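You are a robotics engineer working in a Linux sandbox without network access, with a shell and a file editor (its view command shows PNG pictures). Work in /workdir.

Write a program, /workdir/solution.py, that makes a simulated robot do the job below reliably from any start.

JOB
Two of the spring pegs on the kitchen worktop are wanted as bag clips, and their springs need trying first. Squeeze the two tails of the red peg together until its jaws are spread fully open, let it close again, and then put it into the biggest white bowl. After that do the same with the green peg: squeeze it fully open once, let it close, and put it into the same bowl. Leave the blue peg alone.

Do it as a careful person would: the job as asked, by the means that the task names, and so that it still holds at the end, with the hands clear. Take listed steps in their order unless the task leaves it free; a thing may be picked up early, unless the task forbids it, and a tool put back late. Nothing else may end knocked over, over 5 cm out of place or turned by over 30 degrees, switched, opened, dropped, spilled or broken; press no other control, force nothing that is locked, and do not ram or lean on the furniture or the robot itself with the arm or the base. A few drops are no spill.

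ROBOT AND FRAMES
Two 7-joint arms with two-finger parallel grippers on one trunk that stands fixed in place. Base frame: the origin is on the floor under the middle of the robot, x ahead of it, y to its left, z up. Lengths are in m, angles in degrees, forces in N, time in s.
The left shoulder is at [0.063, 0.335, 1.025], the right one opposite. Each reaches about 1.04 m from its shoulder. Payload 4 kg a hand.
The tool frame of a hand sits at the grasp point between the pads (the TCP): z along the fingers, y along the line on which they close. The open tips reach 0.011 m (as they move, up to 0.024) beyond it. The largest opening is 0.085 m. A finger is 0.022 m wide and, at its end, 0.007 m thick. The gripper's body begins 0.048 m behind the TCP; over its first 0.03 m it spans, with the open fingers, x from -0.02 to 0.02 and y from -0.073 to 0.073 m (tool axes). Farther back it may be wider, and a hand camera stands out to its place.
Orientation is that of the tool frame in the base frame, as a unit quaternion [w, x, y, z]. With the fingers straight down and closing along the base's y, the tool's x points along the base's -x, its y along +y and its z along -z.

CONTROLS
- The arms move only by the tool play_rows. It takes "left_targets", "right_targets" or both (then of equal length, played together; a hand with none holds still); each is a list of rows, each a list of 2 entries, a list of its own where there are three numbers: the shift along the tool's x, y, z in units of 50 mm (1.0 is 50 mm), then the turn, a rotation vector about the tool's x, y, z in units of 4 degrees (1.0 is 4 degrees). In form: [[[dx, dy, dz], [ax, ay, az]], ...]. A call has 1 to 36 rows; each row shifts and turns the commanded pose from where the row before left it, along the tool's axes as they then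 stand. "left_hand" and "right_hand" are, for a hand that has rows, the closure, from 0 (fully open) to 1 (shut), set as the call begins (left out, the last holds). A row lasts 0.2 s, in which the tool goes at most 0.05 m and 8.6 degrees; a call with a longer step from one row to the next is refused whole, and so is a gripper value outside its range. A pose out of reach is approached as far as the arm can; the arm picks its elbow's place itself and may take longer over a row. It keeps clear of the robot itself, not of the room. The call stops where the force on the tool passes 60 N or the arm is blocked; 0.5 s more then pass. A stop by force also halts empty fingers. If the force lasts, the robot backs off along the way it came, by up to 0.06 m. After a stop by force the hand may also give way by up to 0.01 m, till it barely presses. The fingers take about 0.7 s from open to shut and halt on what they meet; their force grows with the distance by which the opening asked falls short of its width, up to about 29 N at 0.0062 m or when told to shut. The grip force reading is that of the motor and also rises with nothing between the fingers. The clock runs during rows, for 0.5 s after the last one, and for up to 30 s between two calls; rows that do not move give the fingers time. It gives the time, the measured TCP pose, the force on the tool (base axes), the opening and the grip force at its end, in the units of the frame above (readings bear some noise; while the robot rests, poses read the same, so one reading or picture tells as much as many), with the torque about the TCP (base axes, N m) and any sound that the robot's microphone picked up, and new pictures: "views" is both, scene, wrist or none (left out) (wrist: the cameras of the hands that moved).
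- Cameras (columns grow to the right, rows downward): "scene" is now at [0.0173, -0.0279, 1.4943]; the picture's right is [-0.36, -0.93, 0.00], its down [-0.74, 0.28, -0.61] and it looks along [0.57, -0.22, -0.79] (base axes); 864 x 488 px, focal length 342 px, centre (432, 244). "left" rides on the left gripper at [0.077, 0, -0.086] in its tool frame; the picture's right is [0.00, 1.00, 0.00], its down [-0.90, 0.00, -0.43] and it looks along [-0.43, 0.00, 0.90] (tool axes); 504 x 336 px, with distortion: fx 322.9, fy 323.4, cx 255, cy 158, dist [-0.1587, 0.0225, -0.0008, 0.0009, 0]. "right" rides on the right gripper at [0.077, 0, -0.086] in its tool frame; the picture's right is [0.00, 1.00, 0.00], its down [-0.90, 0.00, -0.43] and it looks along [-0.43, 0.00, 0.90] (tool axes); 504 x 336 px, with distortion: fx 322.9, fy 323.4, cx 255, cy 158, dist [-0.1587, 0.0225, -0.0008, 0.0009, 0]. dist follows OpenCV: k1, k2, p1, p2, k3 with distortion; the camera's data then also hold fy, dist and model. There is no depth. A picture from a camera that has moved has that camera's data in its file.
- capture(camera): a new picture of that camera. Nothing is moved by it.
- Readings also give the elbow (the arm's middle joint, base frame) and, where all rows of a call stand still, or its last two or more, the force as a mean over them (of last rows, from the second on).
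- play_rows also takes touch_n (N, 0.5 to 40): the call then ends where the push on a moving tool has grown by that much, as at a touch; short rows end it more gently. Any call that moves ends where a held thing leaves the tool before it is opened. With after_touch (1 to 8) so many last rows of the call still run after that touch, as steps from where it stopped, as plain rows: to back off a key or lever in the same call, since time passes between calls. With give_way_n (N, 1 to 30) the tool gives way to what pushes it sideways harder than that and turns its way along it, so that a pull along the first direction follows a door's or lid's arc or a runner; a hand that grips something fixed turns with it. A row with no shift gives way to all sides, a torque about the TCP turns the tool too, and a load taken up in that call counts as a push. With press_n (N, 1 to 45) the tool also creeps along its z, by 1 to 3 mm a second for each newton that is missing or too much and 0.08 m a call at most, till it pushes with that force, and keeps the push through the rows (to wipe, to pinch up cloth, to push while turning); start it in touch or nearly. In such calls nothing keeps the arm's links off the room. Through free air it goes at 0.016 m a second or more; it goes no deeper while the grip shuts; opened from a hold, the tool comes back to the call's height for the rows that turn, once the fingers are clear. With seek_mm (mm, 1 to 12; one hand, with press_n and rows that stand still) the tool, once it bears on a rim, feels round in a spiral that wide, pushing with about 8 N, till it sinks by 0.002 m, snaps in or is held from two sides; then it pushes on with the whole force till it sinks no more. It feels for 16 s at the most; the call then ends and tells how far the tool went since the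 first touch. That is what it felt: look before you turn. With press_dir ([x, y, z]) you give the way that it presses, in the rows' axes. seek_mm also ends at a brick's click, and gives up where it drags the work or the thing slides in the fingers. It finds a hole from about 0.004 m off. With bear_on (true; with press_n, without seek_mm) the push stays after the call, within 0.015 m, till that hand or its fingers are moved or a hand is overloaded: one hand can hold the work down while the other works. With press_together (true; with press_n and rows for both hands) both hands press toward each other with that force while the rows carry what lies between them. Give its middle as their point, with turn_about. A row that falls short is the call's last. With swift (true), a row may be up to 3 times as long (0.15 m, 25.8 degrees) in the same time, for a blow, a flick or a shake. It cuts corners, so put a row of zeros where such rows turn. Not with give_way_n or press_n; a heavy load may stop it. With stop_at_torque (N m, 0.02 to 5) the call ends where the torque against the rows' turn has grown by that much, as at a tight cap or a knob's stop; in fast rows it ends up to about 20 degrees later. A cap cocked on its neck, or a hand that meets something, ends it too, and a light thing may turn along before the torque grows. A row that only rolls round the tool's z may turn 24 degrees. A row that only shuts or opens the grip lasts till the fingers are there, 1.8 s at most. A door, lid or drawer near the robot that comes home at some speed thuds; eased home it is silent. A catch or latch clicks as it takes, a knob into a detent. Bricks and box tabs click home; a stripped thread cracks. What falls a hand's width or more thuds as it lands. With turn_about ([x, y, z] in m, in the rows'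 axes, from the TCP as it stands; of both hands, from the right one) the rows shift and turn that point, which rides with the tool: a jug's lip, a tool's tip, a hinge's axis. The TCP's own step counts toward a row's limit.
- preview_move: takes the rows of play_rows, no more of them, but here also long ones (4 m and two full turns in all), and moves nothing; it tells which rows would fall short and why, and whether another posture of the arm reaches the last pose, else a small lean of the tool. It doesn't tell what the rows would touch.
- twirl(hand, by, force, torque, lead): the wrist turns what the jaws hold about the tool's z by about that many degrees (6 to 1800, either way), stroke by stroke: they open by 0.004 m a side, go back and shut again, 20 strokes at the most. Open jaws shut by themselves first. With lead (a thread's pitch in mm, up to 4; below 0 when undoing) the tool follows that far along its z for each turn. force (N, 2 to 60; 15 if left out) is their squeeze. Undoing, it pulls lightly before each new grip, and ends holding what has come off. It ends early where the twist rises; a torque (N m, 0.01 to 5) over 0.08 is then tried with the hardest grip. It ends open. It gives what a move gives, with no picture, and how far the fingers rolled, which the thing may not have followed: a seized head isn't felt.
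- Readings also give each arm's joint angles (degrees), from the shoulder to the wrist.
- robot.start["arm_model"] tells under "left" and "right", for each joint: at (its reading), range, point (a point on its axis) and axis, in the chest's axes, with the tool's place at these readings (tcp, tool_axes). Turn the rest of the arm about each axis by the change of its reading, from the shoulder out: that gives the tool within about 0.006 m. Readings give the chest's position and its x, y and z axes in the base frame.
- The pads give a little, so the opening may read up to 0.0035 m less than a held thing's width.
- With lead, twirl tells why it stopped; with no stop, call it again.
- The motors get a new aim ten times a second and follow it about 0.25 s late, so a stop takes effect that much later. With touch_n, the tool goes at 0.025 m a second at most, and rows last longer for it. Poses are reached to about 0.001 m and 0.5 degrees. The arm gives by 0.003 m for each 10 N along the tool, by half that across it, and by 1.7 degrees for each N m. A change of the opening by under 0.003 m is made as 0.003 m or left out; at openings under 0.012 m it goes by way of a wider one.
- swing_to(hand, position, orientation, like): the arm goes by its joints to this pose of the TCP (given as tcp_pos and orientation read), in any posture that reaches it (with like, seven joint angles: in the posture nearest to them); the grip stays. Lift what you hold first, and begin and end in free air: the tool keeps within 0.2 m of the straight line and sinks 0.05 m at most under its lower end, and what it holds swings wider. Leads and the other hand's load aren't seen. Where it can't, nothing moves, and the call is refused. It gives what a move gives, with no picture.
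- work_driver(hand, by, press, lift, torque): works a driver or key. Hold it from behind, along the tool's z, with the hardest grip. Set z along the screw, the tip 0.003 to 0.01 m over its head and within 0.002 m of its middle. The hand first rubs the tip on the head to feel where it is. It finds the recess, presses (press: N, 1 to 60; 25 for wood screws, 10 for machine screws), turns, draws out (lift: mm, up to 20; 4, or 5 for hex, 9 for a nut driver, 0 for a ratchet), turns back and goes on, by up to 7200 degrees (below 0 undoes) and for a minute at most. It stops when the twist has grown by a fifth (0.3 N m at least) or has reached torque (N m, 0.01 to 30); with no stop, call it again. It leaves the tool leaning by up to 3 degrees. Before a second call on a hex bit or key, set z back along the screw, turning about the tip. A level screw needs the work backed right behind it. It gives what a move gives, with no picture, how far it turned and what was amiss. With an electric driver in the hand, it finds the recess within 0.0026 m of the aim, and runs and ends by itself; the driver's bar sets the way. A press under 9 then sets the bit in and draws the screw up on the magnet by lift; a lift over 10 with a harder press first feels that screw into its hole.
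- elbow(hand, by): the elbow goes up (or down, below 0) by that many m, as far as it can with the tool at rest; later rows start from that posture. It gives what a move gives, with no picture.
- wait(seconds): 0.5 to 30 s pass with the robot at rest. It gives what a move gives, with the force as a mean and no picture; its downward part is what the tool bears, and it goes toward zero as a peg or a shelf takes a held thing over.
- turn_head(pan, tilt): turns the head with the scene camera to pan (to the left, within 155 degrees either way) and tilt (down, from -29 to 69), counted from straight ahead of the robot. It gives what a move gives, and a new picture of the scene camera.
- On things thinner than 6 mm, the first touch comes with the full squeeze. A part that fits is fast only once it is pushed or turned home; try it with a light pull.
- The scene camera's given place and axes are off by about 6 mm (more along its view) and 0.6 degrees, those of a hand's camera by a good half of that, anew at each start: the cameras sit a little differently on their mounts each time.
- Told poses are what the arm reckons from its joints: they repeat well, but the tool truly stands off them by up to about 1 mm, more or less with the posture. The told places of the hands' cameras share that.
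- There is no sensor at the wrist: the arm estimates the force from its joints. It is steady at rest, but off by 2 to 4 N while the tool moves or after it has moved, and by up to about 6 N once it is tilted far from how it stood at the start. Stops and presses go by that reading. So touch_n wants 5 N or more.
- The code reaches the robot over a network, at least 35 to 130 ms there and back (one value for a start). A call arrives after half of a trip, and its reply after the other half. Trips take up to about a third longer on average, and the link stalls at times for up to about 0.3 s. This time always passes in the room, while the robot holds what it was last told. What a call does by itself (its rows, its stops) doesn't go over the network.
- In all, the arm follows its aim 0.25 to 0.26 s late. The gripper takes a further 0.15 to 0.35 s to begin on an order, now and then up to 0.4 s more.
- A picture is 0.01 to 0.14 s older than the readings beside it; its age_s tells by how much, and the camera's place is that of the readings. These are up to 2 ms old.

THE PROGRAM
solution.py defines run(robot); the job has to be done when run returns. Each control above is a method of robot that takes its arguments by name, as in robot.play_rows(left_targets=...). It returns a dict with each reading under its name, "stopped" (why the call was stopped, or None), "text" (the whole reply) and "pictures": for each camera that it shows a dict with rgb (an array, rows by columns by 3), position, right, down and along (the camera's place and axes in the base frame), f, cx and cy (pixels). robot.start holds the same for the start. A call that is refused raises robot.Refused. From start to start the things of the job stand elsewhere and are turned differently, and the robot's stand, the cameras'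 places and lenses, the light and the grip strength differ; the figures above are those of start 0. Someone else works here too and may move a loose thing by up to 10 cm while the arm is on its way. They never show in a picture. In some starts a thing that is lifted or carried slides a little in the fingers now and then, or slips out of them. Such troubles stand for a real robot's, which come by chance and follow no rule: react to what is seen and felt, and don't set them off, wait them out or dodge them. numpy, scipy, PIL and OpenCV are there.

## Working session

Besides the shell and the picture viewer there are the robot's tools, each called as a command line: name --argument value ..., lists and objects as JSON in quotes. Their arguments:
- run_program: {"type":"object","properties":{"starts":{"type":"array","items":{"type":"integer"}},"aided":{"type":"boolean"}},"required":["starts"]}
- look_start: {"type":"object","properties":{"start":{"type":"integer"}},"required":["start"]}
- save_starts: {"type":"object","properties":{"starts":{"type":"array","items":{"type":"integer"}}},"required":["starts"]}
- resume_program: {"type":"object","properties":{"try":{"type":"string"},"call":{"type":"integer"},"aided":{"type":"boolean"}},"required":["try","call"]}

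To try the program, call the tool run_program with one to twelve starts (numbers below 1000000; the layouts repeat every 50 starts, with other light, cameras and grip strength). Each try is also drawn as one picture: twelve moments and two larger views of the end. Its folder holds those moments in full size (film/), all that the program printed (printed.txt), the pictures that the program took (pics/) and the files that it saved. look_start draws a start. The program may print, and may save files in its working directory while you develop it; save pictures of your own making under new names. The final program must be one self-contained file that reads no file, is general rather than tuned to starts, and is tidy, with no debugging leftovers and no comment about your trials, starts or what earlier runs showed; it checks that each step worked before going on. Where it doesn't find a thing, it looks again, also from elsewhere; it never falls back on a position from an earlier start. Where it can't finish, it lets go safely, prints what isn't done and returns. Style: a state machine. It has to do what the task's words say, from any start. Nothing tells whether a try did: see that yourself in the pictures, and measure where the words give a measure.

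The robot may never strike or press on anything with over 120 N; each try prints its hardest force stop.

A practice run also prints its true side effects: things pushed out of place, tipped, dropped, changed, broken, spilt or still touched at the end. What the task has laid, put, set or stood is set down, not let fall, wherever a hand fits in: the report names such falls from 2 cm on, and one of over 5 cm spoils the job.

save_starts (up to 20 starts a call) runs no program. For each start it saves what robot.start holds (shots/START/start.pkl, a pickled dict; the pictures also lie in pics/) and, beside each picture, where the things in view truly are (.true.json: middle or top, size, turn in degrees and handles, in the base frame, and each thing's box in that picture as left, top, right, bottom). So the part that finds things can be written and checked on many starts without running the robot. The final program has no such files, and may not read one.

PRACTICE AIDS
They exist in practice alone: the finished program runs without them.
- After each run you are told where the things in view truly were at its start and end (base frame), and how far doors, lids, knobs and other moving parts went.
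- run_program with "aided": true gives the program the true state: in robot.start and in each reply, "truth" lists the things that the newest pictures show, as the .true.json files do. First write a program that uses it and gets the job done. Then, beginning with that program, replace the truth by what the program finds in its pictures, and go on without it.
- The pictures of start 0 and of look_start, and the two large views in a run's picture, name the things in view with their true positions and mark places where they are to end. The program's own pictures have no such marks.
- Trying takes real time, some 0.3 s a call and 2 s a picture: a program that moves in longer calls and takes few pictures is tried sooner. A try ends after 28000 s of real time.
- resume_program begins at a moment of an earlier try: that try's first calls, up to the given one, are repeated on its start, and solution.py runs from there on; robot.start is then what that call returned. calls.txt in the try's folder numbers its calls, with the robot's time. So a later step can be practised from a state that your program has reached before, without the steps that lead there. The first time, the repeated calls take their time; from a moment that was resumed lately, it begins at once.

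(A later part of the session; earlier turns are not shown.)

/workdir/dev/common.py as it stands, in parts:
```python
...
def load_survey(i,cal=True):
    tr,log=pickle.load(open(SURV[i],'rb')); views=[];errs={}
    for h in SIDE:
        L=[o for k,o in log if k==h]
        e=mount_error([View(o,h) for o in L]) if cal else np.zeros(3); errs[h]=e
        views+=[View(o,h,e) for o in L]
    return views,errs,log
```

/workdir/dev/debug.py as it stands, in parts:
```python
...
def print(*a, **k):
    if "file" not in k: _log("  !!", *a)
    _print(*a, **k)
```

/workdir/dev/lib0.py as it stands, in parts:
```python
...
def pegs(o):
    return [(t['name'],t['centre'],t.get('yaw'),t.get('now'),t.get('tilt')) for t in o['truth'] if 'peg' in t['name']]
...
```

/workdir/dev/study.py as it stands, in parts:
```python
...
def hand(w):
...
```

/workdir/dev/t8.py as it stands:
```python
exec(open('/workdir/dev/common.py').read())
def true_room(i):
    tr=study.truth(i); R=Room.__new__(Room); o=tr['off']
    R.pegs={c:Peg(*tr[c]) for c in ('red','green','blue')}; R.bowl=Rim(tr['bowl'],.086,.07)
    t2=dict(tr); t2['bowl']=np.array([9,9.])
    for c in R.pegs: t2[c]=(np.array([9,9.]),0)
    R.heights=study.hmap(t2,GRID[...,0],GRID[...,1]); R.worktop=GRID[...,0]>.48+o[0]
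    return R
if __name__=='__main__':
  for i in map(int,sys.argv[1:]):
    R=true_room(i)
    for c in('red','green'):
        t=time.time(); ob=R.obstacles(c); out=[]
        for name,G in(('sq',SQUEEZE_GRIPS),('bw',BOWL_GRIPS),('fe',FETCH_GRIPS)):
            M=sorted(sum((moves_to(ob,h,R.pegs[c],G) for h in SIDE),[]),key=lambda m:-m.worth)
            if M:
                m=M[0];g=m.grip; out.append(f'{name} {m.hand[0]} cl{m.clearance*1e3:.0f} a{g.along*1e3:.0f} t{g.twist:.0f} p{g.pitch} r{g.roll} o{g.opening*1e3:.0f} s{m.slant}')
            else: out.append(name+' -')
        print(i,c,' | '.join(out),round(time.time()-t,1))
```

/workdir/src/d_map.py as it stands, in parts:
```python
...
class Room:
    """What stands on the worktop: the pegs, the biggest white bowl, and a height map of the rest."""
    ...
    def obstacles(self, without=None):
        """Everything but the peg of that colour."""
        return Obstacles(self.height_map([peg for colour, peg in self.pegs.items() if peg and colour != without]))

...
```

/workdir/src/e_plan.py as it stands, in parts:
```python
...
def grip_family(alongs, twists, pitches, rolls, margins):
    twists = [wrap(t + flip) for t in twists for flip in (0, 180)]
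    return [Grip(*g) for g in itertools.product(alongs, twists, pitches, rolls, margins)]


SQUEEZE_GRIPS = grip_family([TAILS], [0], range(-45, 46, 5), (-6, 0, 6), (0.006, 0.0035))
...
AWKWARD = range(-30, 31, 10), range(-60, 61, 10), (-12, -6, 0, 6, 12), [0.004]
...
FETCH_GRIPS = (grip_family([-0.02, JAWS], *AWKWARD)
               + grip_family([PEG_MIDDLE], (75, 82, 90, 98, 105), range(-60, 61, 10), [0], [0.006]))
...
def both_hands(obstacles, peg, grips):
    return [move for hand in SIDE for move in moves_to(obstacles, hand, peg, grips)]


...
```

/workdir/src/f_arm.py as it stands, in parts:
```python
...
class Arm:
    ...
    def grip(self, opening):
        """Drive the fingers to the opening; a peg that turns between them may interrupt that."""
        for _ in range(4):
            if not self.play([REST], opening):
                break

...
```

```bash
cd /workdir && cat src/f_arm.py src/b_view.py src/c_pegs.py
```

```text
# -------------------------------------------------------------------------------------- motion

# Poses of the left hand, well above everything that stands on the worktop.
PARK = (0.36, 0.44, 1.2, 10, 0, 0)
PARK_POSTURE = [-20, 0, 0, 80, 0, 90, 20]
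LOOKOUTS = [(0.48, 0.36, 1.2, 52, -8, -8), (0.48, 0.22, 1.2, 36, -5, -10), (0.48, 0.08, 1.2, 54, -8, -10),
            (0.62, 0.10, 1.2, 33, -10, -20), (0.74, 0.02, 1.2, 46, -15, -20), (0.80, 0.17, 1.2, 50, -8, -10),
            (0.72, 0.30, 1.2, 38, -8, -10)]
LOOKOUT_SHIFTS = [(0, 0, 0, 0, 0, 0), (-0.04, 0.05, 0, -4, 4, 8), (-0.03, -0.05, 0, 0, -4, -10)]
REST = [[0, 0, 0], [0, 0, 0]]


class Trouble(Exception):
    """A step did not go as planned."""


def rows_along(poses):
    turns = attitude(poses)
    shifts = turns[:-1].inv().apply(np.diff(poses[:, :3], axis=0)) / 0.05
    twists = (turns[:-1].inv() * turns[1:]).as_rotvec(degrees=True) / 4
    return np.stack([shifts, twists], 1).tolist()


class Arm:
    def __init__(self, robot, hand):
        self.robot, self.hand, self.reply = robot, hand, robot.start
        self.mount_error = None

    @property
    def pose(self):
        return measured_pose(self.reply, self.hand)

    @property
    def width(self):
        return self.reply[self.hand + "_width"]

    def holds(self, width):
        """Whether the fingers bear on something of about this width."""
        return abs(self.width - width) < 0.006 and self.reply[self.hand + "_grip_force"] > 3

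    def own(self, pose):
        """This arm's counterpart of a pose of the left one."""
        side = SIDE[self.hand]
        return np.array(pose, float) * (1, side, 1, 1, side, side)

    def distance_to(self, pose):
        return np.linalg.norm(self.pose[:3] - pose[:3])

    def parked(self):
        return self.distance_to(self.own(PARK)) < 0.025

    def swing_to_park(self):
        x, y, z, w = attitude(self.own(PARK)).as_quat().tolist()
        self.reply = self.robot.swing_to(hand=self.hand, position=self.own(PARK)[:3].tolist(),
                                         orientation=[w, x, y, z], like=PARK_POSTURE)

    def play(self, rows, opening=None, **options):
        """Play rows, in as many calls as it takes. Gives the reason if they were stopped."""
        if opening is not None:
            options[self.hand + "_hand"] = 1 - opening / FULL_OPENING
        for first in range(0, len(rows), 36):
            self.reply = self.robot.play_rows(**{self.hand + "_targets": rows[first:first + 36]}, **options)
            if self.reply["stopped"]:
                break
        return self.reply["stopped"]

    def can_follow(self, waypoints):
        rows = rows_along(stepped([self.pose, *waypoints], 0.05))
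        if len(rows) > 36:
            rows = rows_along(stepped([self.pose, *waypoints], 0.15, 24))
        return self.hand + " hand would fall short" not in self.robot.preview_move(**{self.hand + "_targets": rows})

    def go(self, waypoints, step=0.025, **options):
        stopped = self.play(rows_along(stepped([self.pose, *waypoints], step)), **options)
        if stopped:
            raise Trouble(f"the {self.hand} arm was stopped: {stopped}")
        if self.distance_to(waypoints[-1]) > 0.02:
            raise Trouble(f"the {self.hand} arm fell short")

    def legs(self, waypoints, step):
        """The steps of a way in two legs, so that the last three can start from a new reading."""
        poses = stepped([self.pose, *waypoints], step)[1:]
        return [poses[:-3], poses[-3:]] if len(poses) > 6 else [poses]

    def feel(self, goal, force):
        """Go slowly toward the goal, as far as a touch. Gives the distance that is left."""
        for leg in self.legs([goal], 0.004):
            if self.play(rows_along(stepped([self.pose, leg[-1]], 0.004)), touch_n=force):
                break
        return self.distance_to(goal)

    def grip(self, opening):
        """Drive the fingers to the opening; a peg that turns between them may interrupt that."""
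        for _ in range(4):
            if not self.play([REST], opening):
                break

    def release(self, opening):
        """Open the fingers. If they are shut on nothing they stay so, and shove nothing that lies beside them."""
        if self.width > 0.003:
            self.grip(max(opening, self.width))

    def view(self):
        """A view from the hand's camera, taken at rest."""
        self.play([REST], views="wrist")
        return View(self.reply, self.hand, self.mount_error)

    def tour(self, shift):
        """Views from the lookouts, starting and ending at the parking place."""
        replies = []
        for lookout in LOOKOUTS:
            self.go([self.own(np.add(lookout, shift))], step=0.04, opening=FULL_OPENING, views="wrist")
            replies.append(self.reply)
        self.go([self.own(PARK)], step=0.04)
        if self.mount_error is None:
            self.mount_error = mount_error([View(reply, self.hand) for reply in replies])
        return [View(reply, self.hand, self.mount_error) for reply in replies]

# ------------------------------------------------------------------------------------ vision

def sample(image, pixels, outside=0.0):
    """Bilinear values of an image at an array of (column, row)."""
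    where = np.moveaxis(pixels[..., ::-1], -1, 0)
    return ndimage.map_coordinates(image, where, order=1, cval=outside)


def disc(radius):
    return cv2.getStructuringElement(cv2.MORPH_ELLIPSE, (2 * radius + 1,) * 2)


def ramp(values, low, high):
    return np.clip((values - low) / (high - low), 0, 1)


class View:
    """A picture with its geometry, and with its colours sorted out against the worktop's wood."""

    def __init__(self, reply, camera, mount_error=(0, 0, 0)):
        picture = reply["pictures"][camera]
        self.camera = camera
        self.rgb = np.asarray(picture["rgb"])
        self.shape = self.rgb.shape[:2]
        self.position = np.array(picture["position"], float)
        self.axes = np.array([picture["right"], picture["down"], picture["along"]], float)
        self.focal = np.array([picture["f"], picture.get("fy", picture["f"])])
        self.centre = np.array([picture["cx"], picture["cy"]]) - 0.5
        self.distortion = np.array(picture.get("dist", np.zeros(5)), float)
        self.unhidden = np.ones(self.shape, np.uint8)
        if camera in SIDE:
            pose = measured_pose(reply, camera)
            self.tcp, self.tool, self.opening = pose[:3], attitude(pose), reply[camera + "_width"]
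            self.position += self.tool.apply(mount_error)
            self._hide_fingers()
        self._sort_colours()

    def _hide_fingers(self):
        half, tip = self.opening / 2, tip_reach(self.opening)
        for side in (-1, 1):
            for box in (((-0.012, 0.012), (half - 0.001, half + 0.008), (tip + 0.001, tip - 0.04)),
                        ((-0.012, 0.012), (half, half + 0.015), (tip - 0.005, tip - 0.04)),
                        ((-0.02, 0.02), (half - 0.002, half + 0.036), (tip - 0.034, tip - 0.06)),
                        ((-0.015, 0.015), (half + 0.02, 0.075), (tip - 0.046, -0.07))):
                corners = np.array(list(itertools.product(*box))) * (1, side, 1)
                outline = cv2.convexHull(np.int32(self.project(self.from_tool(corners))))
                cv2.fillConvexPoly(self.unhidden, outline, 0)

    def _sort_colours(self):
        log = np.log(cv2.GaussianBlur(self.rgb.astype(np.float32), (0, 0), 0.8) + 8)
        light = log.mean(2)
        warmth = log[..., 0] - log[..., 2]
        tint = (log[..., 0] + log[..., 2]) / 2 - log[..., 1]
        brown = (warmth > 0.38) & (warmth < 1.1) & (abs(tint + 0.05) < 0.12) & (light > 3.9) & (self.unhidden > 0)
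        wood = [np.median(a[brown]) for a in (light, warmth, tint)] if brown.mean() > 0.02 else (4.8, 0.58, -0.05)
        light, warmth, tint = light - wood[0], warmth - wood[1], tint - wood[2]
        shade_free = warmth + 0.25 * np.maximum(light, -0.2)
        bare = (shade_free > -0.15) & (shade_free < 0.3) & (abs(tint) < 0.06) & (light > -1.3)
        bare = cv2.morphologyEx(np.uint8(bare), cv2.MORPH_CLOSE, disc(1)) & self.unhidden
        self.wood = cv2.morphologyEx(bare, cv2.MORPH_OPEN, disc(6))
        steps = [ndimage.gaussian_filter(warmth, 1.0, order=order) for order in ((0, 1), (1, 0))]
        self.outlines = np.uint8(np.hypot(*steps) > 0.06)
        redness, blueness = warmth / 2 + tint, tint - warmth / 2
        pink = ramp(tint, 0.09, 0.2) * (warmth > -0.45) * (light > -0.15)
        pale_green = ramp(-tint, 0.09, 0.2) * (warmth < -0.25) * (light > -0.15)
        self.colour = {"red": np.maximum(ramp(redness, 0.2, 0.7) * (tint > 0.1), pink),
                       "green": np.maximum(ramp(-redness, 0.3, 0.8) * (tint < -0.1), pale_green) * (blueness < 0.15),
                       "blue": ramp(blueness, 0.42, 0.8) * (tint > -0.2),
                       "yellow": ramp(-blueness, 0.25, 0.55) * (abs(redness - 0.15) < 0.35) * (light > -0.6),
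                       "white": ramp(-warmth, 0.17, 0.33) * (light > -0.35) * (abs(tint) < 0.15) * (warmth > -0.95),
                       "grey": ramp(-warmth, 0.2, 0.4) * (abs(tint) < 0.15) * (warmth > -0.95)}

    def project(self, points):
        """Pixels of base-frame points; points far out of view land outside the picture."""
        local = (points - self.position) @ self.axes.T
        depth = np.maximum(local[..., 2], 1e-3)
        x, y = np.clip(local[..., 0] / depth, -1.3, 1.3), np.clip(local[..., 1] / depth, -1.0, 1.0)
        k1, k2, p1, p2, k3 = self.distortion
        r2 = x * x + y * y
        scale = 1 + r2 * (k1 + r2 * (k2 + r2 * k3))
        bent = np.stack([x * scale + 2 * p1 * x * y + p2 * (r2 + 2 * x * x),
                         y * scale + 2 * p2 * x * y + p1 * (r2 + 2 * y * y)], -1)
        return bent * self.focal + self.centre

    def on_level(self, pixels, z):
        """Where the rays through these pixels meet the level z."""
        flat = ((np.asarray(pixels, float) - self.centre) / self.focal).reshape(-1, 1, 2)
        flat = cv2.undistortPointsIter(flat, np.eye(3), self.distortion, None, None,
                                       (cv2.TERM_CRITERIA_COUNT, 15, 0))[:, 0]
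        rays = np.c_[flat, np.ones(len(flat))] @ self.axes
        points = self.position + rays * ((z - self.position[2]) / np.minimum(rays[:, 2:], -0.05))
        return points.reshape(np.shape(pixels)[:-1] + (3,))

    def lookup(self, image, points):
        """The image's values where these points show; 0 for those outside the picture."""
        column, row = np.moveaxis(np.rint(self.project(points)).astype(int), -1, 0)
        inside = (column >= 0) & (column < self.shape[1]) & (row >= 0) & (row < self.shape[0])
        return image[row * inside, column * inside] * inside

    def from_tool(self, points):
        return self.tcp + self.tool.apply(points)


def mount_error(views):
    """The shift of a hand camera on its mount (tool axes), from the outline of the open pads."""
    view = views[0]
    light = np.mean([np.log(v.rgb.mean(2) + 20.0) for v in views], 0)
    half, tip = view.opening / 2, tip_reach(view.opening) - 0.001
    far, near, steps = -0.0106, 0.0086, np.linspace(0.1, 0.9, 14)[:, None]
    edges = []
    for side in (-1, 1):
        corners = np.array([(far, half, tip - 0.03), (far, half, tip), (near, half, tip),
                            (near, half + 0.006, tip)]) * (1, side, 1)
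        for a, b in zip(corners, corners[1:]):
            edges.append(view.from_tool((a + steps * (b - a))[::side]))
    edges = np.array(edges)

    def contrast(shift, blur):
        pixels = view.project(edges - view.tool.apply(shift)[..., None, None, :])
        along = pixels[..., -1:, :] - pixels[..., :1, :]
        outward = along[..., ::-1] * (-1, 1) / np.linalg.norm(along, axis=-1, keepdims=True)
        return (sample(light, pixels + blur * outward) - sample(light, pixels - blur * outward)).mean((-1, -2))

    best = np.zeros(3)
    for span, blur in ((0.012, 3.0), (0.003, 1.5), (0.001, 1.0)):
        shifts = best + np.array(list(itertools.product(np.linspace(-span, span, 13), repeat=3)))
        best = shifts[np.argmax(-contrast(shifts, blur))]
    return best


@dataclass
class Peg:
    """A peg: its pivot, the heading of its tails, its jaws' angle and how well it fits the pictures."""
    pivot: np.ndarray
    yaw: float
    on_back: bool = False
    spread: float = 0.0
    fit: float = 1.0

    def place(self, points):
        """Base-frame places of points (x, y, height) given in the peg's frame."""
        cos, sin, _ = heading(self.yaw)
        return points @ np.array([[cos, sin, 0], [-sin, cos, 0], [0, 0, 1]]) + (*self.pivot, WORKTOP_Z)

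    def levers(self):
        """The corners of its two levers."""
        cos, sin, _ = heading(self.spread / 2)
        x, y = np.tile(LEVER @ [[cos, -sin], [sin, cos]], (2, 1)).T
        x, y, z = np.array([x, x]), np.array([y, -y]), np.repeat([[0.002, PEG_HEIGHT]] * 2, len(LEVER), 1)
        if self.on_back:
            y, z = z - 0.0065, y + np.interp(x, *LEVER[:2].T)
        return self.place(np.stack([x, y, z], -1))

    def shift_from(self, other):
        """The farthest that any part of it lies from where the other has it."""
        return np.linalg.norm(self.levers() - other.levers(), axis=-1).max()


class PegPatch:
    """A view's colour round one place, laid flat on the level of a peg's top."""
    CELL, SIZE, Z = 0.0005, 200, WORKTOP_Z + PEG_HEIGHT

    def __init__(self, view, colour, centre, in_sight=None):
        self.camera, self.origin = view.position, np.asarray(centre[:2]) - self.CELL * self.SIZE / 2
        steps = np.arange(self.SIZE) * self.CELL
        x, y = np.meshgrid(self.origin[0] + steps, self.origin[1] + steps)
        points = np.stack([x, y, np.full_like(x, self.Z)], -1)
        pixels = np.float32(view.project(points))
        self.valid = np.float32(cv2.remap(view.unhidden, pixels, None, cv2.INTER_NEAREST))
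        if in_sight is not None:
            self.valid *= in_sight[cell_of(points)]
        self.seen = cv2.remap(np.float32(view.colour[colour]), pixels, None, cv2.INTER_LINEAR) * self.valid

    def draw(self, peg):
        """The peg's silhouette in this patch."""
        rays = peg.levers() - self.camera
        flat = self.camera[:2] + rays[..., :2] * (self.Z - self.camera[2]) / rays[..., 2:]
        image = np.zeros((self.SIZE, self.SIZE), np.uint8)
        for corners in np.int32((flat - self.origin) / self.CELL * 16):
            cv2.fillConvexPoly(image, cv2.convexHull(corners), 255, cv2.LINE_8, 4)
        return cv2.GaussianBlur(np.float32(image) / 255, (0, 0), 1.5)

    def compare(self, peg):
        """How alike the picture and the drawn peg are (0 to 1), and what part of the peg is in view."""
        whole = self.draw(peg)
        drawn, nearby = whole * self.valid, self.seen * (cv2.blur(whole, (25, 25)) > 1e-3)
        alike = (drawn * nearby).sum() / np.sqrt((drawn ** 2).sum() * (nearby ** 2).sum() + 1.0)
        return float(alike), float(drawn.sum() / (whole.sum() + 1.0))


def fit_peg(patch, guess, free=3):
    """Fit a peg's place and heading (free=3), or the spread of its jaws too (free=4)."""
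    def moved(change):
        change = np.r_[change, np.zeros(4 - free)]
        return replace(guess, pivot=guess.pivot + change[:2] / 1000, yaw=wrap(guess.yaw + change[2]),
                       spread=guess.spread + change[3])

    best = optimize.minimize(
        lambda p: -patch.compare(moved(p))[0], np.zeros(free), method="Nelder-Mead",
        options={"initial_simplex": np.r_[np.zeros((1, free)), np.diag([2.0, 2.0, 4.0, 6.0][:free])],
                 "xatol": 0.15, "fatol": 2e-3})
    return replace(moved(best.x), fit=-best.fun)


def pegs_in(view, colour):
    """Pegs of this colour that show whole in one view, the best first."""
    mask = cv2.morphologyEx(np.uint8(view.colour[colour] > 0.4) & view.unhidden, cv2.MORPH_CLOSE, disc(3))
    count, labels, stats, _ = cv2.connectedComponentsWithStats(mask)
    found = []
    for label in range(1, count):
        if not 25 < stats[label, cv2.CC_STAT_AREA] < 12000:
            continue
        points = view.on_level(np.argwhere(labels == label)[:, ::-1], WORKTOP_Z + 0.008)[:, :2]
        middle = points.mean(0)
        axes = np.linalg.svd(points - middle, full_matrices=False)[2]
        length, width = np.ptp((points - middle) @ axes.T, axis=0)
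        if not (0.048 < length < 0.085 and width < 0.036):
            continue
        patch = PegPatch(view, colour, middle)
        yaw = np.degrees(np.arctan2(axes[0, 1], axes[0, 0]))
        guesses = [Peg(middle, yaw + turn, on_back) for turn in (0, 180) for on_back in (False, True)]
        peg = max((fit_peg(patch, guess) for guess in guesses), key=lambda p: p.fit)
        if peg.fit > 0.75 and patch.compare(peg)[1] > 0.8:
            found.append(peg)
    return sorted(found, key=lambda p: -p.fit)


def find_peg(views, colour):
    """The peg of this colour that the views agree on best, or None."""
    found = [peg for view in views for peg in pegs_in(view, colour)]
    best, most = None, 1.2
    while found:
        first = max(found, key=lambda p: p.fit)
        alike = [p for p in found if p.shift_from(first) < 0.01]
        found = [p for p in found if p.shift_from(first) >= 0.01]
        peg = replace(first, pivot=np.median([p.pivot for p in alike], 0),
                      yaw=first.yaw + np.median([wrap(p.yaw - first.yaw) for p in alike]))
        scores = np.array([PegPatch(view, colour, peg.pivot).compare(peg)[0] for view in views])
        support = ramp(scores, 0.55, 1.0).sum()
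        if support > most:
            best, most = replace(peg, fit=support), support
    return best


def refind_peg(view, colour, peg, in_sight):
    """The peg as a closer view shows it: as it was if it is hidden, None if it is gone."""
    patch = PegPatch(view, colour, peg.pivot, in_sight)
    if patch.compare(peg)[1] < 0.5:
        return peg
    peg = fit_peg(patch, peg)
    better = [p for p in pegs_in(view, colour) if p.fit > max(peg.fit + 0.02, 0.85)] if peg.fit < 0.92 else []
    return better[0] if better else peg if peg.fit > 0.8 else None
```

```bash
cd /workdir && cat src/d_map.py; cat dev/debug.py dev/common.py dev/brief.py; ls dev runs
```

```text
# ------------------------------------------------------------------------------------- the map

CELL = 0.0025
GRID_X, GRID_Y = np.arange(0.36, 1.08, CELL), np.arange(-0.52, 0.56, CELL)
GRID = np.stack(np.meshgrid(GRID_X, GRID_Y, indexing="ij"), -1)


def level(height):
    """The map's cells as points at this height over the worktop."""
    return np.dstack([GRID, np.full(GRID.shape[:2], WORKTOP_Z + height)])


def cell_of(points):
    """The index of the map's cell under each point."""
    cell = np.clip(np.rint((points[..., :2] - GRID[0, 0]) / CELL).astype(int), 0, np.array(GRID.shape[:2]) - 1)
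    return cell[..., 0], cell[..., 1]


def share_of(views, colour, height):
    """For each cell at this height, the share of the views that show the colour there."""
    points = level(height)
    shown = sum(v.lookup(v.colour[colour] * v.unhidden, points) for v in views)
    return shown / (sum(v.lookup(v.unhidden, points).astype(float) for v in views) + 0.7)


@dataclass
class Rim:
    """A level circle: the rim of a bowl or the edge of a lid."""
    centre: np.ndarray
    radius: float
    height: float
    fit: float = 0.0

    def ring(self, outward=0.0):
        angles = np.linspace(0, 2 * np.pi, 60, endpoint=False)
        circle = np.c_[np.cos(angles), np.sin(angles)] * (self.radius + outward)
        return np.c_[circle + self.centre, np.full(60, WORKTOP_Z + self.height)]

    def radii(self):
        """The distance of each of the map's cells from the middle."""
        return np.linalg.norm(GRID - self.centre, axis=-1)


def rim_contrast(views, colour, rim, gap):
    """How much more of the colour there is just inside a rim than just outside, where it shows."""
    total = count = 0.0
    rings = np.array([rim.ring(-gap), rim.ring(gap)])
    for view in views:
        pixels = view.project(rings)
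        shows = sample(view.unhidden, pixels).min(0)
        inner, outer = sample(view.colour[colour], pixels)
        total += shows @ (inner - outer)
        count += shows.sum()
    return total / (count + 5)


def fit_rim(views, colour, guess, free=4):
    """Fit a rim's middle (free=2), or its middle, radius and height (free=4)."""
    def moved(change):
        change = np.r_[change, np.zeros(4 - free)]
        return Rim(rim.centre + change[:2], rim.radius + change[2], rim.height + change[3])

    rim = guess
    views = [v for v in views if v.lookup(v.unhidden, guess.ring()).any()]
    for gap in (0.007, 0.003):
        best = optimize.minimize(
            lambda p: -rim_contrast(views, colour, moved(p), gap), np.zeros(free), method="Nelder-Mead",
            options={"initial_simplex": np.r_[np.zeros((1, free)), np.eye(free) * gap * 1.5],
                     "xatol": 4e-4, "fatol": 2e-3})
        rim = moved(best.x)
    rim.fit = -best.fun
    return rim


def find_rim(views, colour, radius, height, where, free=2):
    """The round top of this colour and about this size that fits best, with its middle in where."""
    inner, outer = np.pad(disc(round(radius / CELL)), 5), disc(round(radius / CELL) + 5)
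    kernel = inner / inner.sum() - 0.5 * (outer > inner) / (outer > inner).sum()
    match = cv2.filter2D(share_of(views, colour, height), -1, kernel) * where
    return fit_rim(views, colour, Rim(GRID[np.unravel_index(match.argmax(), match.shape)], radius, height), free)


def find_white_vessels(views, where):
    """The white bowls and cups, the biggest first."""
    vessels = []
    for radius, height in VESSEL_SIZES:
        rim = find_rim(views, "white", radius, height, where, free=4)
        if rim.fit > 0.3 and 0.015 < rim.height < 0.12 and 0.03 < rim.radius < 0.11:
            vessels.append(rim)
            where = where & (rim.radii() > rim.radius + 0.03)
    return sorted(vessels, key=lambda rim: -rim.radius)


def find_worktop(views):
    """The cells of the worktop: the hull of those where wood is seen."""
    wood = sum(v.lookup(v.wood, level(0)).astype(int) for v in views) > 0
    labels = ndimage.label(wood)[0]
    cells = np.argwhere(labels == np.bincount(labels[wood]).argmax())
    hull = cv2.fillConvexPoly(np.zeros(wood.shape, np.uint8), cv2.convexHull(np.int32(cells[:, ::-1])), 1)
    return cv2.erode(hull, disc(3)) > 0


def uncarved(views, cells, height, least=1):
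    """Those of the cells where no view sees bare wood through this height, without small specks."""
    points = level(height)[cells]
    left = cells.copy()
    left[cells] = sum(v.lookup(v.wood, points).astype(int) for v in views) == 0
    return cv2.morphologyEx(np.uint8(left), cv2.MORPH_OPEN, disc(least)) > 0


def grown(cells, by):
    return cv2.dilate(np.uint8(cells), disc(round(by / CELL))) > 0


def peg_cells(peg):
    outline = cv2.convexHull(np.int32((peg.levers()[..., :2].reshape(-1, 2) - GRID[0, 0])[:, ::-1] / CELL * 16))
    return cv2.fillConvexPoly(np.zeros(GRID.shape[:2], np.uint8), outline, 255, cv2.LINE_AA, 4) > 200


class Obstacles:
    """Distances to what stands in a height map."""

    def __init__(self, heights):
        heights = np.where(heights > PEG_HEIGHT, np.ceil(heights / 0.005 - 1e-6) * 0.005, heights)
        self.tops = np.unique(heights[heights > 0])
        cells_away = np.stack([ndimage.distance_transform_edt(heights < top) for top in self.tops], -1)
        self.plans = np.float32(np.maximum(cells_away - 0.5, 0) * CELL)

    def distance(self, points):
        above = np.maximum(np.float32(points[..., 2:] - WORKTOP_Z) - np.float32(self.tops), 0)
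        return np.sqrt((self.plans[cell_of(points)] ** 2 + above ** 2).min(-1))


class Room:
    """What stands on the worktop: the pegs, the biggest white bowl, and a height map of the rest."""

    def __init__(self, views):
        self.worktop = find_worktop(views)
        self.pegs = {colour: find_peg(views, colour) for colour in ("red", "green", "blue")}
        steamer, bottle = (find_rim(views, *top, self.worktop) for top, _ in (STEAMER, BOTTLE))
        vessels = find_white_vessels(views, grown(self.worktop, 0.05) & (steamer.radii() > steamer.radius))
        self.bowl = vessels[0] if vessels else None
        self.complete = bool(vessels) and min(steamer.fit, bottle.fit) > 0.25
        DEBUG(self, "tops", steamer, bottle, vessels)

        low = uncarved(views, self.worktop, 0.011) | uncarved(views, self.worktop, 0.022)
        for rim in vessels:
            low &= rim.radii() > rim.radius + 0.015
        for peg in filter(None, self.pegs.values()):
            low &= ~grown(peg_cells(peg), 0.01)
        tall = uncarved(views, uncarved(views, low, 0.12), 0.22, least=8)
        handles = uncarved(views, steamer.radii() < steamer.radius + 0.03, steamer.height - 0.01)
        parts = [(low, LOW_THINGS), (grown(tall, 0.01), TALL_THINGS), (handles, steamer.height)]
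        parts += [(rim.radii() < rim.radius, rim.height) for rim in vessels[1:]]
        for rim, (_, discs) in ((steamer, STEAMER), (bottle, BOTTLE)):
            parts += [(rim.radii() < radius, height) for radius, height in discs]
        self.heights = np.max([cells * height for cells, height in parts], 0)

    def height_map(self, pegs=()):
        """The heights of the bowl (hollow, in five steps), these pegs and all the rest."""
        radii = self.bowl.radii()
        wall = np.ceil(np.interp(radii, [BOWL_FLOOR_RADIUS + 0.015, self.bowl.radius], [0, 5])) / 5
        parts = [self.heights, wall * self.bowl.height * (radii < self.bowl.radius)]
        return np.max(parts + [peg_cells(peg) * PEG_HEIGHT * (1 + peg.on_back) for peg in pegs], 0)

    def obstacles(self, without=None):
        """Everything but the peg of that colour."""
        return Obstacles(self.height_map([peg for colour, peg in self.pegs.items() if peg and colour != without]))

    def in_sight(self, view):
        """The cells that the view shows with nothing but pegs in the way."""
        cells = view.lookup(view.unhidden, level(0)) > 0
        ground = level(0)[cells]
        rays = ground + np.linspace(0.001, 0.95, 60)[:, None, None] * (view.position - ground)
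        heights = np.maximum(self.heights, self.bowl.height * (self.bowl.radii() < self.bowl.radius))
        cells[cells] = (WORKTOP_Z + cv2.dilate(heights, disc(2))[cell_of(rays)] < rays[..., 2]).all(0)
        return cells

    def surprises(self, view, in_sight):
        """The cells that the map has bare, and where the view shows the outline of something but a peg."""
        pegs = np.uint8(sum(view.colour[colour] for colour in self.pegs) > 0.3)
        outlines = view.outlines & (cv2.dilate(pegs | (view.unhidden == 0), disc(9)) == 0)
        bare = ~grown(~in_sight, 0.005) & ~grown(~self.worktop, 0.02)
        return bare & (view.lookup(outlines, level(0)) > 0)

    def in_bowl(self, view, colour):
        """Whether the view shows a peg of this colour on the bottom of the bowl."""
        points = level(0.015)[self.bowl.radii() < 0.6 * self.bowl.radius]
        return view.lookup(view.colour[colour] * view.unhidden, points).sum() * CELL ** 2 > 1.5e-4


import pickle as _pickle, time as _time
_n = [0]
def _peg(p): return p and f"({p.pivot[0]:.4f},{p.pivot[1]:.4f}) yaw {p.yaw:.1f}{' BACK' * p.on_back} spr {p.spread:.1f} fit {p.fit:.2f}"
def _log(*a):
    with open("log.txt", "a") as f: print(*a, file=f)
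def DEBUG(job, what, *a):
    if what == "tops":
        job.tops = a; return
    t = max(arm.reply["time"] for arm in job.arms.values())
    if what == "room":
        r = a[0]; _log("  room", r.complete, r.bowl and (r.bowl.centre.round(4).tolist(), round(float(r.bowl.radius), 4), round(float(r.bowl.height), 4)), {c: _peg(p) for c, p in r.pegs.items()})
        _log("  tops", [(x.centre.round(3).tolist(), round(float(x.fit), 2)) for x in list(r.tops[:2]) + r.tops[2]], "mount", [(x.mount_error * 1e3).round(1).tolist() for x in job.arms.values()])
    elif what == "move":
        m = a[0]; g = m.grip
        _log(f"  {a[1]}: {m.hand} a{g.along*1e3:.0f} t{g.twist:.0f} p{g.pitch} r{g.roll} o{g.opening*1e3:.0f} slant{m.slant} cl{m.clearance*1e3:.1f} worth{m.worth*1e3:.1f}", _peg(m.peg), m.pose().round(3).tolist())
    elif what == "patch":
        _n[0] += 1; p = a[2]
        _log(f"  {a[0]}#{_n[0]} w {job.arm.width:.4f} f {job.arm.reply[job.arm.hand+'_grip_force']} spr {a[1].spread:.1f} fit {a[1].fit:.2f} vis {p.compare(a[1])[1]:.2f} shift {replace(a[1], spread=0).shift_from(job.move.peg)*1e3:.1f}")
        cv2.imwrite(f"sq{_n[0]}.png", np.uint8(np.dstack([(1 - p.valid) * .4, p.draw(a[1]), p.seen]) * 255))
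    elif what == "look":
        v, ok, sur, sight = a
        _log(f"  look ok={ok} surprise={sur.sum()} bowl {job.room.bowl.centre.round(4)} {job.room.bowl.fit:.2f}", job.colour, _peg(job.room.pegs.get(job.colour)), "joints", job.arm.reply[job.arm.hand + "_joint angles"])
        if sur.sum() > 10 or not ok:
            _n[0] += 1; im = v.rgb[..., ::-1].copy()
            for x, y in np.int32(v.project(level(0)[sur])): cv2.circle(im, (int(x), int(y)), 1, (255, 0, 255), -1)
            cv2.imwrite(f"sur{_n[0]}.png", im)
    elif what == "keep":
        _n[0] += 1; r = job.room
        _pickle.dump((job.arm.reply, job.arm.hand, job.arm.mount_error, job.colour, {c: p and p.__dict__ for c, p in r.pegs.items()}, r.bowl.__dict__, np.float16(r.heights), np.packbits(r.worktop)), open(f"look{_n[0]:02d}.pkl", "wb"))
    elif what == "route":
        _log("  route", [np.r_[p[:3].round(2), p[3:].round()].tolist() for p in a[0]])
    elif a:
        _log("  " + what, *[round(float(x), 4) if isinstance(x, float) else x[:60] if isinstance(x, str) else x for x in a])
    else:
        _log(f"{t:.0f}s {what} {job.colour}")
_print = print
def print(*a, **k):
    if "file" not in k: _log("  !!", *a)
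    _print(*a, **k)
import glob,pickle,sys,time
for f in sorted(glob.glob('/workdir/src/*.py')): exec(compile(open(f).read(),f,'exec'))
sys.path.insert(0,'/workdir/dev')
import study
SURV={int(f.split('start')[1].split('/')[0]):f for f in sorted(glob.glob('/workdir/runs/*/survey.pkl'))}
def load_survey(i,cal=True):
    tr,log=pickle.load(open(SURV[i],'rb')); views=[];errs={}
    for h in SIDE:
        L=[o for k,o in log if k==h]
        e=mount_error([View(o,h) for o in L]) if cal else np.zeros(3); errs[h]=e
        views+=[View(o,h,e) for o in L]
    return views,errs,log
import sys,re
for d in sys.argv[1:]:
    out=[]
    for l in open(d+'/log.txt'):
        l=l.rstrip()
        if m:=re.match(r'(\d+)s survey',l): out.append(f'\n[{m[1]}s SURVEY]')
        elif m:=re.match(r'  (\w+): (\w)\w+ (a\S+ t\S+ p\S+ r\S+) o\S+ slant\S+ (cl\S+) worth\S+ \((\S+),(\S+)\) yaw (\S+)( BACK)?',l):
            k=m[1]
            out.append(('' if k in('down','aside') else '\n ')+f'{k} {m[2]} {m[3]} {m[4]}'+('' if k=='down' else f' @{float(m[5]):.2f},{float(m[6]):.2f},{float(m[7]):.0f}{m[8] or ""}'))
        elif m:=re.match(r'  look ok=(\w+) surprise=(\d+)',l):
            if m[1]!='True' or int(m[2])>10: out.append(f'LOOK({m[1]},{m[2]})')
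        elif m:=re.match(r'  down (\S+) (\S+)',l): out.append(f'd{float(m[1])*1e3:.0f}'+('' if m[2]=='None' else '!')+('LEFT' if 'held thing' in l else ''))
        elif m:=re.match(r'  between#(\d+) .* fit (\S+) vis (\S+) shift (\S+)',l): out.append(f'b({m[2]},v{m[3]},{m[4]})')
        elif l.startswith('  lifted') and l.count('0.0,')<5: out.append(l.strip())
        elif m:=re.match(r'  spread#\d+ w (\S+) f \S+ spr (\S+) fit \S+ vis (\S+)',l): out.append(f'SQ({float(m[1])*1e3:.1f},{m[2]},v{m[3]})')
        elif m:=re.match(r'  gripped (\S+)',l): out.append(f'g{float(m[1])*1e3:.1f}')
        elif '!!' in l: out.append(re.sub(r'; the commanded.*|stopped in |Trouble: ','',l.strip()))
    print('=== '+d, ' '.join(out))
dev:
a.png
brief.py
calls.py
cam.py
common.py
debug.py
e1.py
e2.py
e3.py
e4.py
e5.py
e6.py
e7.py
e8.py
ed.py
exp.sh
lib0.py
m0.png
m1.png
m2.png
m3.png
m4.png
mont.py
rooms.pkl
study.py
sum.sh
t1.py
t10.py
t11.py
t12.py
t13.py
t14.py
t15.py
t16.py
t17.py
t2.py
t3.py
t4.py
t5.py
t6.py
t7.py
t8.py
t9.py

runs:
002_start0
003_start9
004_start5
005_start5
006_start5
006_start7
007_start1
007_start15
007_start16
007_start19
007_start4
007_start6
008_start0
008_start1
008_start10
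008_start12
008_start15
008_start19
008_start5
008_start7
009_start0
010_start0
011_start0
011_start5
011_start9
012_start5
013_start5
014_start4
014_start5
014_start7
015_start7
016_start7
017_start1
017_start10
017_start12
017_start15
018_start0
019_start0
020_start5
021_start5
022_start16
022_start17
022_start18
022_start19
022_start2
022_start57
023_start18
024_start3
024_start55
024_start6
024_start68
024_start8
024_start9
025_start11
025_start13
025_start14
025_start20
025_start21
025_start22
025_start23
025_start24
025_start25
025_start26
026_start20
026_start27
026_start28
026_start29
026_start30
026_start31
026_start32
027_start14
027_start31
027_start32
027_start55
028_start55
029_start31
```

```bash
cd /workdir && python3 dev/brief.py runs/027_start55 runs/024_start55 runs/021_start5 runs/020_start5; cat dev/t17.py | head -40
```

```text
=== runs/027_start55 
[14s SURVEY] 
 squeeze l a32 t150 p50 r0 cl3.4 @0.89,-0.14,-163 d1 b(0.90,v0.81,1.8) SQ(7.6,13.6,v0.65) lifted [-0.03, 0.0, 0.0, 0.0, 0.0, 0.0] !! the left arm was stopped: row 3 (left hand): the held thing left the tool 
[73s SURVEY] !! no way to get at the red peg 
[118s SURVEY] !! no way to get at the red peg 
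[151s SURVEY] !! no way to get at the red peg 
[189s SURVEY] !! no way to get at the red peg 
[228s SURVEY] !! no way to get at the red peg 
[262s SURVEY] !! no way to get at the red peg 
[299s SURVEY] !! no way to get at the red peg 
[338s SURVEY] !! no way to get at the red peg 
[372s SURVEY] !! Not done: the red peg is not in the bowl. !! Not done: the green peg has not been squeezed open. !! Not done: the green peg is not in the bowl.
=== runs/024_start55 
[14s SURVEY] 
 squeeze l a32 t150 p50 r0 cl3.4 @0.89,-0.14,-163 LOOK(True,20) d0 b(0.91,v1.00,0.7) SQ(7.6,20.1,v0.83) aside l a32 t180 p50 r0 cl20.5 @0.67,0.04,160 d1 
 put_in_bowl r a-11 t-180 p10 r0 cl33.7 @0.67,0.04,160 d1 b(0.88,v1.00,0.6) g14.0 down r a-11 t-180 p10 r0 cl9.0 d1 
 squeeze l a32 t-180 p15 r6 cl14.7 @0.72,0.14,-156 d0 b(0.84,v1.00,1.2) SQ(10.4,20.0,v0.90) 
 put_aside r a-11 t-150 p40 r0 cl12.4 @0.73,0.14,-159 d1 b(0.86,v0.96,0.5) g13.6 aside r a-11 t-180 p40 r0 cl25.5 @0.67,0.04,160 d1 
 put_in_bowl r a-11 t-180 p10 r0 cl33.7 @0.67,0.04,159 d1 b(0.80,v1.00,0.6) g14.0 down r a-11 t-180 p10 r0 cl9.0 d8!
=== runs/021_start5 
[96s SURVEY] 
 put_aside r a32 t170 p40 r0 cl2.5 @0.88,-0.15,174 BACK d1 b(0.97,v1.00,0.2) g11.2 aside r a32 t180 p40 r0 cl25.9 @0.67,0.04,160 d1 
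 roll_over l a4 t90 p0 r0 cl38.5 @0.67,0.04,160 BACK d1 b(0.98,v1.00,0.5) g62.7 aside l a4 t90 p60 r0 cl16.0 @0.66,0.05,-80 LOOK(True,11) d0 
 squeeze r a32 t-180 p5 r0 cl34.5 @0.67,0.05,-93 d0 b(0.94,v1.00,0.4) SQ(9.9,21.6,v0.90) 
 put_in_bowl r a-11 t-180 p15 r0 cl33.1 @0.67,0.05,-93 d1 b(0.91,v1.00,0.6) g14.4 down r a-11 t-180 p15 r0 cl9.7 d1 
 squeeze l a32 t-180 p20 r6 cl13.3 @0.73,0.15,-153 
 squeeze l a32 t-180 p15 r6 cl14.7 @0.73,0.14,-157 d1 b(0.85,v1.00,0.2) SQ(10.4,22.7,v0.93) 
 put_aside l a-11 t30 p-20 r0 cl12.4 @0.73,0.14,-158 d1 b(0.81,v0.99,1.0) g14.4 aside l a-11 t0 p-20 r0 cl32.5 @0.66,0.05,-120 d0 
 put_in_bowl r a-11 t-180 p10 r0 cl33.7 @0.67,0.05,-124 d1 b(0.88,v1.00,0.7) g14.1 down r a-11 t-180 p10 r0 cl9.0 d9!
=== runs/020_start5 
[96s SURVEY] 
 put_aside l a32 t160 p50 r0 cl4.8 @0.88,-0.16,173 BACK d1 b(0.98,v1.00,0.6) g11.2 aside l a32 t180 p50 r0 cl20.5 @0.67,0.04,160 d1 
 roll_over r a4 t-90 p10 r0 cl38.3 @0.67,0.04,159 BACK d0 b(0.98,v0.99,1.2) g60.8 !! no free place for the peg 
[201s SURVEY] 
 roll_over r a4 t-90 p10 r0 cl38.3 @0.67,0.04,159 BACK d0 b(0.98,v1.00,0.6) g60.8 !! no free place for the peg 
[269s SURVEY] 
 roll_over r a4 t-90 p10 r0 cl38.3 @0.67,0.04,159 BACK d1 b(0.98,v1.00,0.7) g60.8 !! no free place for the peg 
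[338s SURVEY] 
 roll_over r a4 t-90 p10 r0 cl38.3 @0.67,0.04,159 BACK d1 b(0.98,v1.00,1.0) g60.8 !! no free place for the peg 
[408s SURVEY] 
 roll_over r a4 t-90 p10 r0 cl38.3 @0.67,0.04,159 BACK d1 b(0.98,v1.00,1.3) g60.8 !! no free place for the peg 
[475s SURVEY] 
 roll_over r a4 t-90 p10 r0 cl38.3 @0.67,0.04,159 BACK d1 b(0.98,v1.00,1.1) g60.8 !! no free place for the peg 
[543s SURVEY] 
 roll_over r a4 t-90 p10 r0 cl38.3 @0.67,0.04,159 BACK d1 b(0.98,v1.00,1.0) g60.8 !! no free place for the peg 
[613s SURVEY] 
 roll_over r a4 t-90 p10 r0 cl38.3 @0.67,0.04,159 BACK d2 b(0.98,v1.00,1.0) g60.8 !! no free place for the peg 
[684s SURVEY] !! Not done: the red peg has not been squeezed open. !! Not done: the red peg is not in the bowl. !! Not done: the green peg has not been squeezed open. !! Not done: the green peg is not in the bowl.
exec(open('/workdir/dev/t8.py').read().split("if __name__")[0])
for i in range(20):
    R=true_room(i); o=[]
    for c in('red','green'):
        ob=R.obstacles(c)
        for G in(SQUEEZE_GRIPS,BOWL_GRIPS):
            M=both_hands(ob,R.pegs[c],G)
            if M:
                m=max(M,key=lambda m:m.worth); t=time.time(); d=m.lifted(ob)-m.hover()
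                if abs(d).max()>1e-6: o.append((c,round(m.clearance*1e3),d.round(3).tolist()))
    if o: print(i,o)
print(time.time()-t)
R=true_room(8); R.bowl=Rim(np.array([.5925,-.058]),.086,.068); R.pegs['green']=None; R.pegs['red']=Peg(np.array([.6519,.0281]),89.3); ob=R.obstacles('red')
m=max(both_hands(ob,R.pegs['red'],SQUEEZE_GRIPS),key=lambda m:m.worth); print(m.grip,m.clearance,(m.lifted(ob)-m.hover()).round(3))
```

```bash
cd /workdir && grep -l "put_aside: .* a32" runs/*/log.txt; grep -A14 "put_aside: .* a32" runs/02[2-7]*/log.txt | grep -E "gripped|put_aside:" ; cat > dev/t18.py <<'E'
exec(open('/workdir/dev/common.py').read())
def DEBUG(job,what,*a): pass
views,errs,log=load_survey(5)
R=Room(views); peg=R.pegs['red']; ob=R.obstacles('red'); print(peg)
for a in (0.032,0.030,0.028,0.026,0.024):
    M=sorted(both_hands(ob,peg,grip_family([a],*AWKWARD)),key=lambda m:-m.worth)
    print(a,[(m.hand[0],m.grip.twist,m.grip.pitch,m.grip.roll,round(m.clearance*1e3,1),round(m.worth*1e3,1)) for m in M[:9:3]])
M=sorted(both_hands(ob,peg,FETCH_GRIPS),key=lambda m:-m.worth)
print([(m.hand[0],m.grip.along,m.grip.twist,m.grip.pitch,m.grip.roll,round(m.clearance*1e3,1),round(m.worth*1e3,1)) for m in M[:9:3]])
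M=sorted(both_hands(ob,peg,SQUEEZE_GRIPS),key=lambda m:-m.worth)
print([(m.hand[0],m.grip.along,m.grip.twist,m.grip.pitch,m.grip.roll,round(m.clearance*1e3,1),round(m.worth*1e3,1)) for m in M[:9:3]])
E
python3 dev/t18.py; ls runs/027_start55 runs/027_start55/pics | head -60; sed -n 1,50p runs/027_start55/calls.txt | cut -c1-150
```

```text
runs/011_start5/log.txt
runs/020_start5/log.txt
runs/021_start5/log.txt
runs/027_start31/log.txt
runs/027_start31/log.txt:  put_aside: left a32 t-170 p50 r0 o31 slant0.0 cl7.0 worth-8.2 (0.7988,0.3069) yaw -122.4 BACK spr 0.0 fit 6.77 [0.778, 0.27, 0.934, 19.035, 46.235, 67.622]
runs/027_start31/log.txt-  gripped 0.0112 32.7
Peg(pivot=array([ 0.89289578, -0.13807727]), yaw=np.float64(-162.6696098682236), on_back=False, spread=np.float64(0.0), fit=np.float64(7.438207732306585))
0.032 [('l', 150.0, 50, 0, np.float64(1.6), np.float64(-9.8)), ('r', 150.0, 50, 0, np.float64(1.6), np.float64(-9.9)), ('r', 150.0, 40, 0, np.float64(-0.8), np.float64(-11.3))]
0.03 [('l', 150.0, 50, 0, np.float64(0.3), np.float64(-11.1)), ('r', 150.0, 50, 0, np.float64(0.3), np.float64(-11.2)), ('r', 150.0, 40, 0, np.float64(-1.5), np.float64(-12.0))]
0.028 [('l', 150.0, 50, 0, np.float64(-0.8), np.float64(-12.2)), ('r', 150.0, 50, 0, np.float64(-0.8), np.float64(-12.3)), ('r', 150.0, 40, 0, np.float64(-3.9), np.float64(-14.2))]
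0.026 [('l', 150.0, 50, 0, np.float64(-0.8), np.float64(-12.2)), ('r', 150.0, 50, 0, np.float64(-0.8), np.float64(-12.3)), ('r', 150.0, 40, 0, np.float64(-4.2), np.float64(-14.5))]
0.024 [('l', 150.0, 50, 0, np.float64(-1.7), np.float64(-13.0)), ('r', 150.0, 50, 0, np.float64(-1.7), np.float64(-13.1)), ('r', 150.0, 40, 0, np.float64(-5.2), np.float64(-15.5))]
[('r', -0.02, -170.0, 40, 0, np.float64(-8.7), np.float64(-25.2))]
[]
runs/027_start55:
calls.txt
film
film.png
log.txt
look01.pkl
pics
printed.txt
solution.py
sq2.png
sq3.png

runs/027_start55/pics:
000_left.json
000_left.png
000_right.json
000_right.png
000_scene.json
000_scene.png
005_left.json
005_left.png
006_left.json
006_left.png
007_left.json
007_left.png
009_left.json
009_left.png
010_left.json
010_left.png
011_left.json
011_left.png
013_left.json
013_left.png
015_right.json
015_right.png
017_right.json
017_right.png
018_right.json
018_right.png
019_right.json
019_right.png
021_right.json
021_right.png
022_right.json
022_right.png
023_right.json
023_right.png
031_left.json
031_left.png
035_left.json
035_left.png
037_left.json
037_left.png
046_left.json
046_left.png
048_left.json
048_left.png
049_left.json
049_left.png
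050_left.json
1 6.8 s swing_to
2 13.9 s swing_to
3 16.0 s play_rows
4 17.4 s play_rows
5 19.0 s play_rows
6 21.2 s play_rows
7 22.6 s play_rows
8 24.9 s play_rows
9 26.5 s play_rows
10 29.2 s play_rows
11 31.6 s play_rows
12 33.0 s play_rows
13 34.4 s play_rows
14 36.6 s play_rows
15 38.2 s play_rows
16 39.8 s play_rows
17 41.3 s play_rows
18 43.9 s play_rows
19 49.2 s preview_move
20 56.9 s play_rows
21 58.9 s play_rows
22 60.4 s play_rows
23 64.9 s play_rows
24 66.1 s play_rows
25 66.9 s play_rows
26 68.6 s play_rows
27 69.4 s play_rows
28 70.6 s play_rows
29 73.1 s play_rows
30 73.3 s preview_move
31 84.5 s play_rows
32 86.8 s play_rows
33 88.0 s play_rows
34 90.0 s play_rows
35 92.2 s play_rows
36 93.6 s play_rows
37 95.2 s play_rows
38 97.4 s play_rows
39 99.0 s play_rows
40 100.6 s play_rows
41 103.3 s play_rows
42 105.6 s play_rows
43 107.0 s play_rows
44 108.7 s play_rows
45 110.6 s play_rows
46 112.1 s play_rows
47 113.7 s play_rows
48 115.3 s play_rows
49 117.9 s play_rows
50 124.5 s play_rows
```

```bash
cd /workdir && cat dev/exp.sh; cat dev/e7.py; cat runs/027_start55/log.txt | head -22 | cut -c1-220
```

```text
#!/bin/sh
# dev/exp.sh file : library + experiment
cd /workdir; cat src/a_base.py src/b_view.py src/c_pegs.py src/d_map.py src/e_plan.py src/f_arm.py "$1" > solution.py

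def run(robot):
    a=Arm(robot,'left'); p=a.pose.copy()
    goal=np.array([0.82,-0.14,1.02,51,-13,-13.])
    for k in range(1,9):
        s=a.play(rows_along(np.array([a.pose,p+(goal-p)*k/8])),views='wrist')
        print(k,s,a.width,a.reply['left_grip_force'],a.reply['left_force'],a.pose.round(3))
        if s: break
0s get_ready red
14s survey red
  room True ([0.6696, -0.2026], 0.0864, 0.0708) {'red': '(0.8909,-0.1371) yaw -163.2 spr 0.0 fit 7.87', 'green': '(0.7245,0.1408) yaw -156.8 spr 0.0 fit 6.68', 'blue': '(0.5910,-0.0298) yaw -180.4 spr 0.0 fit 5.63'}
  tops [([0.939, -0.01], 0.6), ([0.751, 0.2], 0.68), ([0.67, -0.203], 0.9), ([0.82, 0.377], 0.46), ([0.63, 0.2], 0.98), ([0.849, -0.23], 0.62)] mount [[7.7, 2.0, -7.8], [-0.7, -2.8, 0.8]]
44s choose red
  squeeze: left a32 t150 p50 r0 o36 slant0.0 cl3.4 worth-14.1 (0.8909,-0.1371) yaw -163.2 spr 0.0 fit 7.87 [0.851, -0.141, 0.934, 48.674, -11.439, -13.225]
44s approach red
  route [[0.36, 0.44, 1.2, 10.0, -0.0, 0.0], [0.84, -0.14, 1.03, 51.0, -13.0, -13.0], [0.85, -0.14, 1.02, 51.0, -13.0, -13.0]]
  look ok=True surprise=4 bowl [ 0.6696 -0.2026] 0.90 red (0.8925,-0.1378) yaw -163.2 spr 0.0 fit 0.97 joints [-136.7, -65.3, -135.8, 28.4, -28.4, 41.9, -15.2]
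60s reach_down red
  down 0.0008 None
  between#2 w 0.0368 f 0.2 spr 0.0 fit 0.90 vis 0.81 shift 1.8
67s squeeze red
  spread#3 w 0.0076 f 36.7 spr 13.6 fit 0.72 vis 0.65 shift 15.9
69s lift red
  lifted [-0.03, 0.0, 0.0, 0.0, 0.0, 0.0]
  !! Trouble: the left arm was stopped: stopped in row 3 (left hand): the held thing left the tool; the commanded pose is now the measured one
71s recover red
73s survey red
  route [[0.84, -0.14, 1.05, 51.0, -13.0, -13.0], [0.46, -0.14, 1.05, 51.0, -13.0, -13.0], [0.36, 0.44, 1.2, 10.0, 0.0, 0.0], [0.36, 0.44, 1.2, 10.0, 0.0, 0.0], [0.36, 0.44, 1.2, 10.0, 0.0, 0.0]]
  room True ([0.67, -0.2025], 0.0866, 0.0693) {'red': '(0.9436,-0.1290) yaw -162.2 BACK spr 0.0 fit 5.20', 'green': '(0.7235,0.1411) yaw -156.4 spr 0.0 fit 6.89', 'blue': '(0.5907,-0.0296) yaw -180.3 spr 0.0 fit 5.73'}
  tops [([0.938, -0.01], 0.6), ([0.75, 0.2], 0.69), ([0.67, -0.203], 0.93), ([0.82, 0.378], 0.47), ([0.63, 0.2], 0.99), ([0.849, -0.229], 0.66)] mount [[7.7, 2.0, -7.8], [-0.7, -2.8, 0.8]]
```

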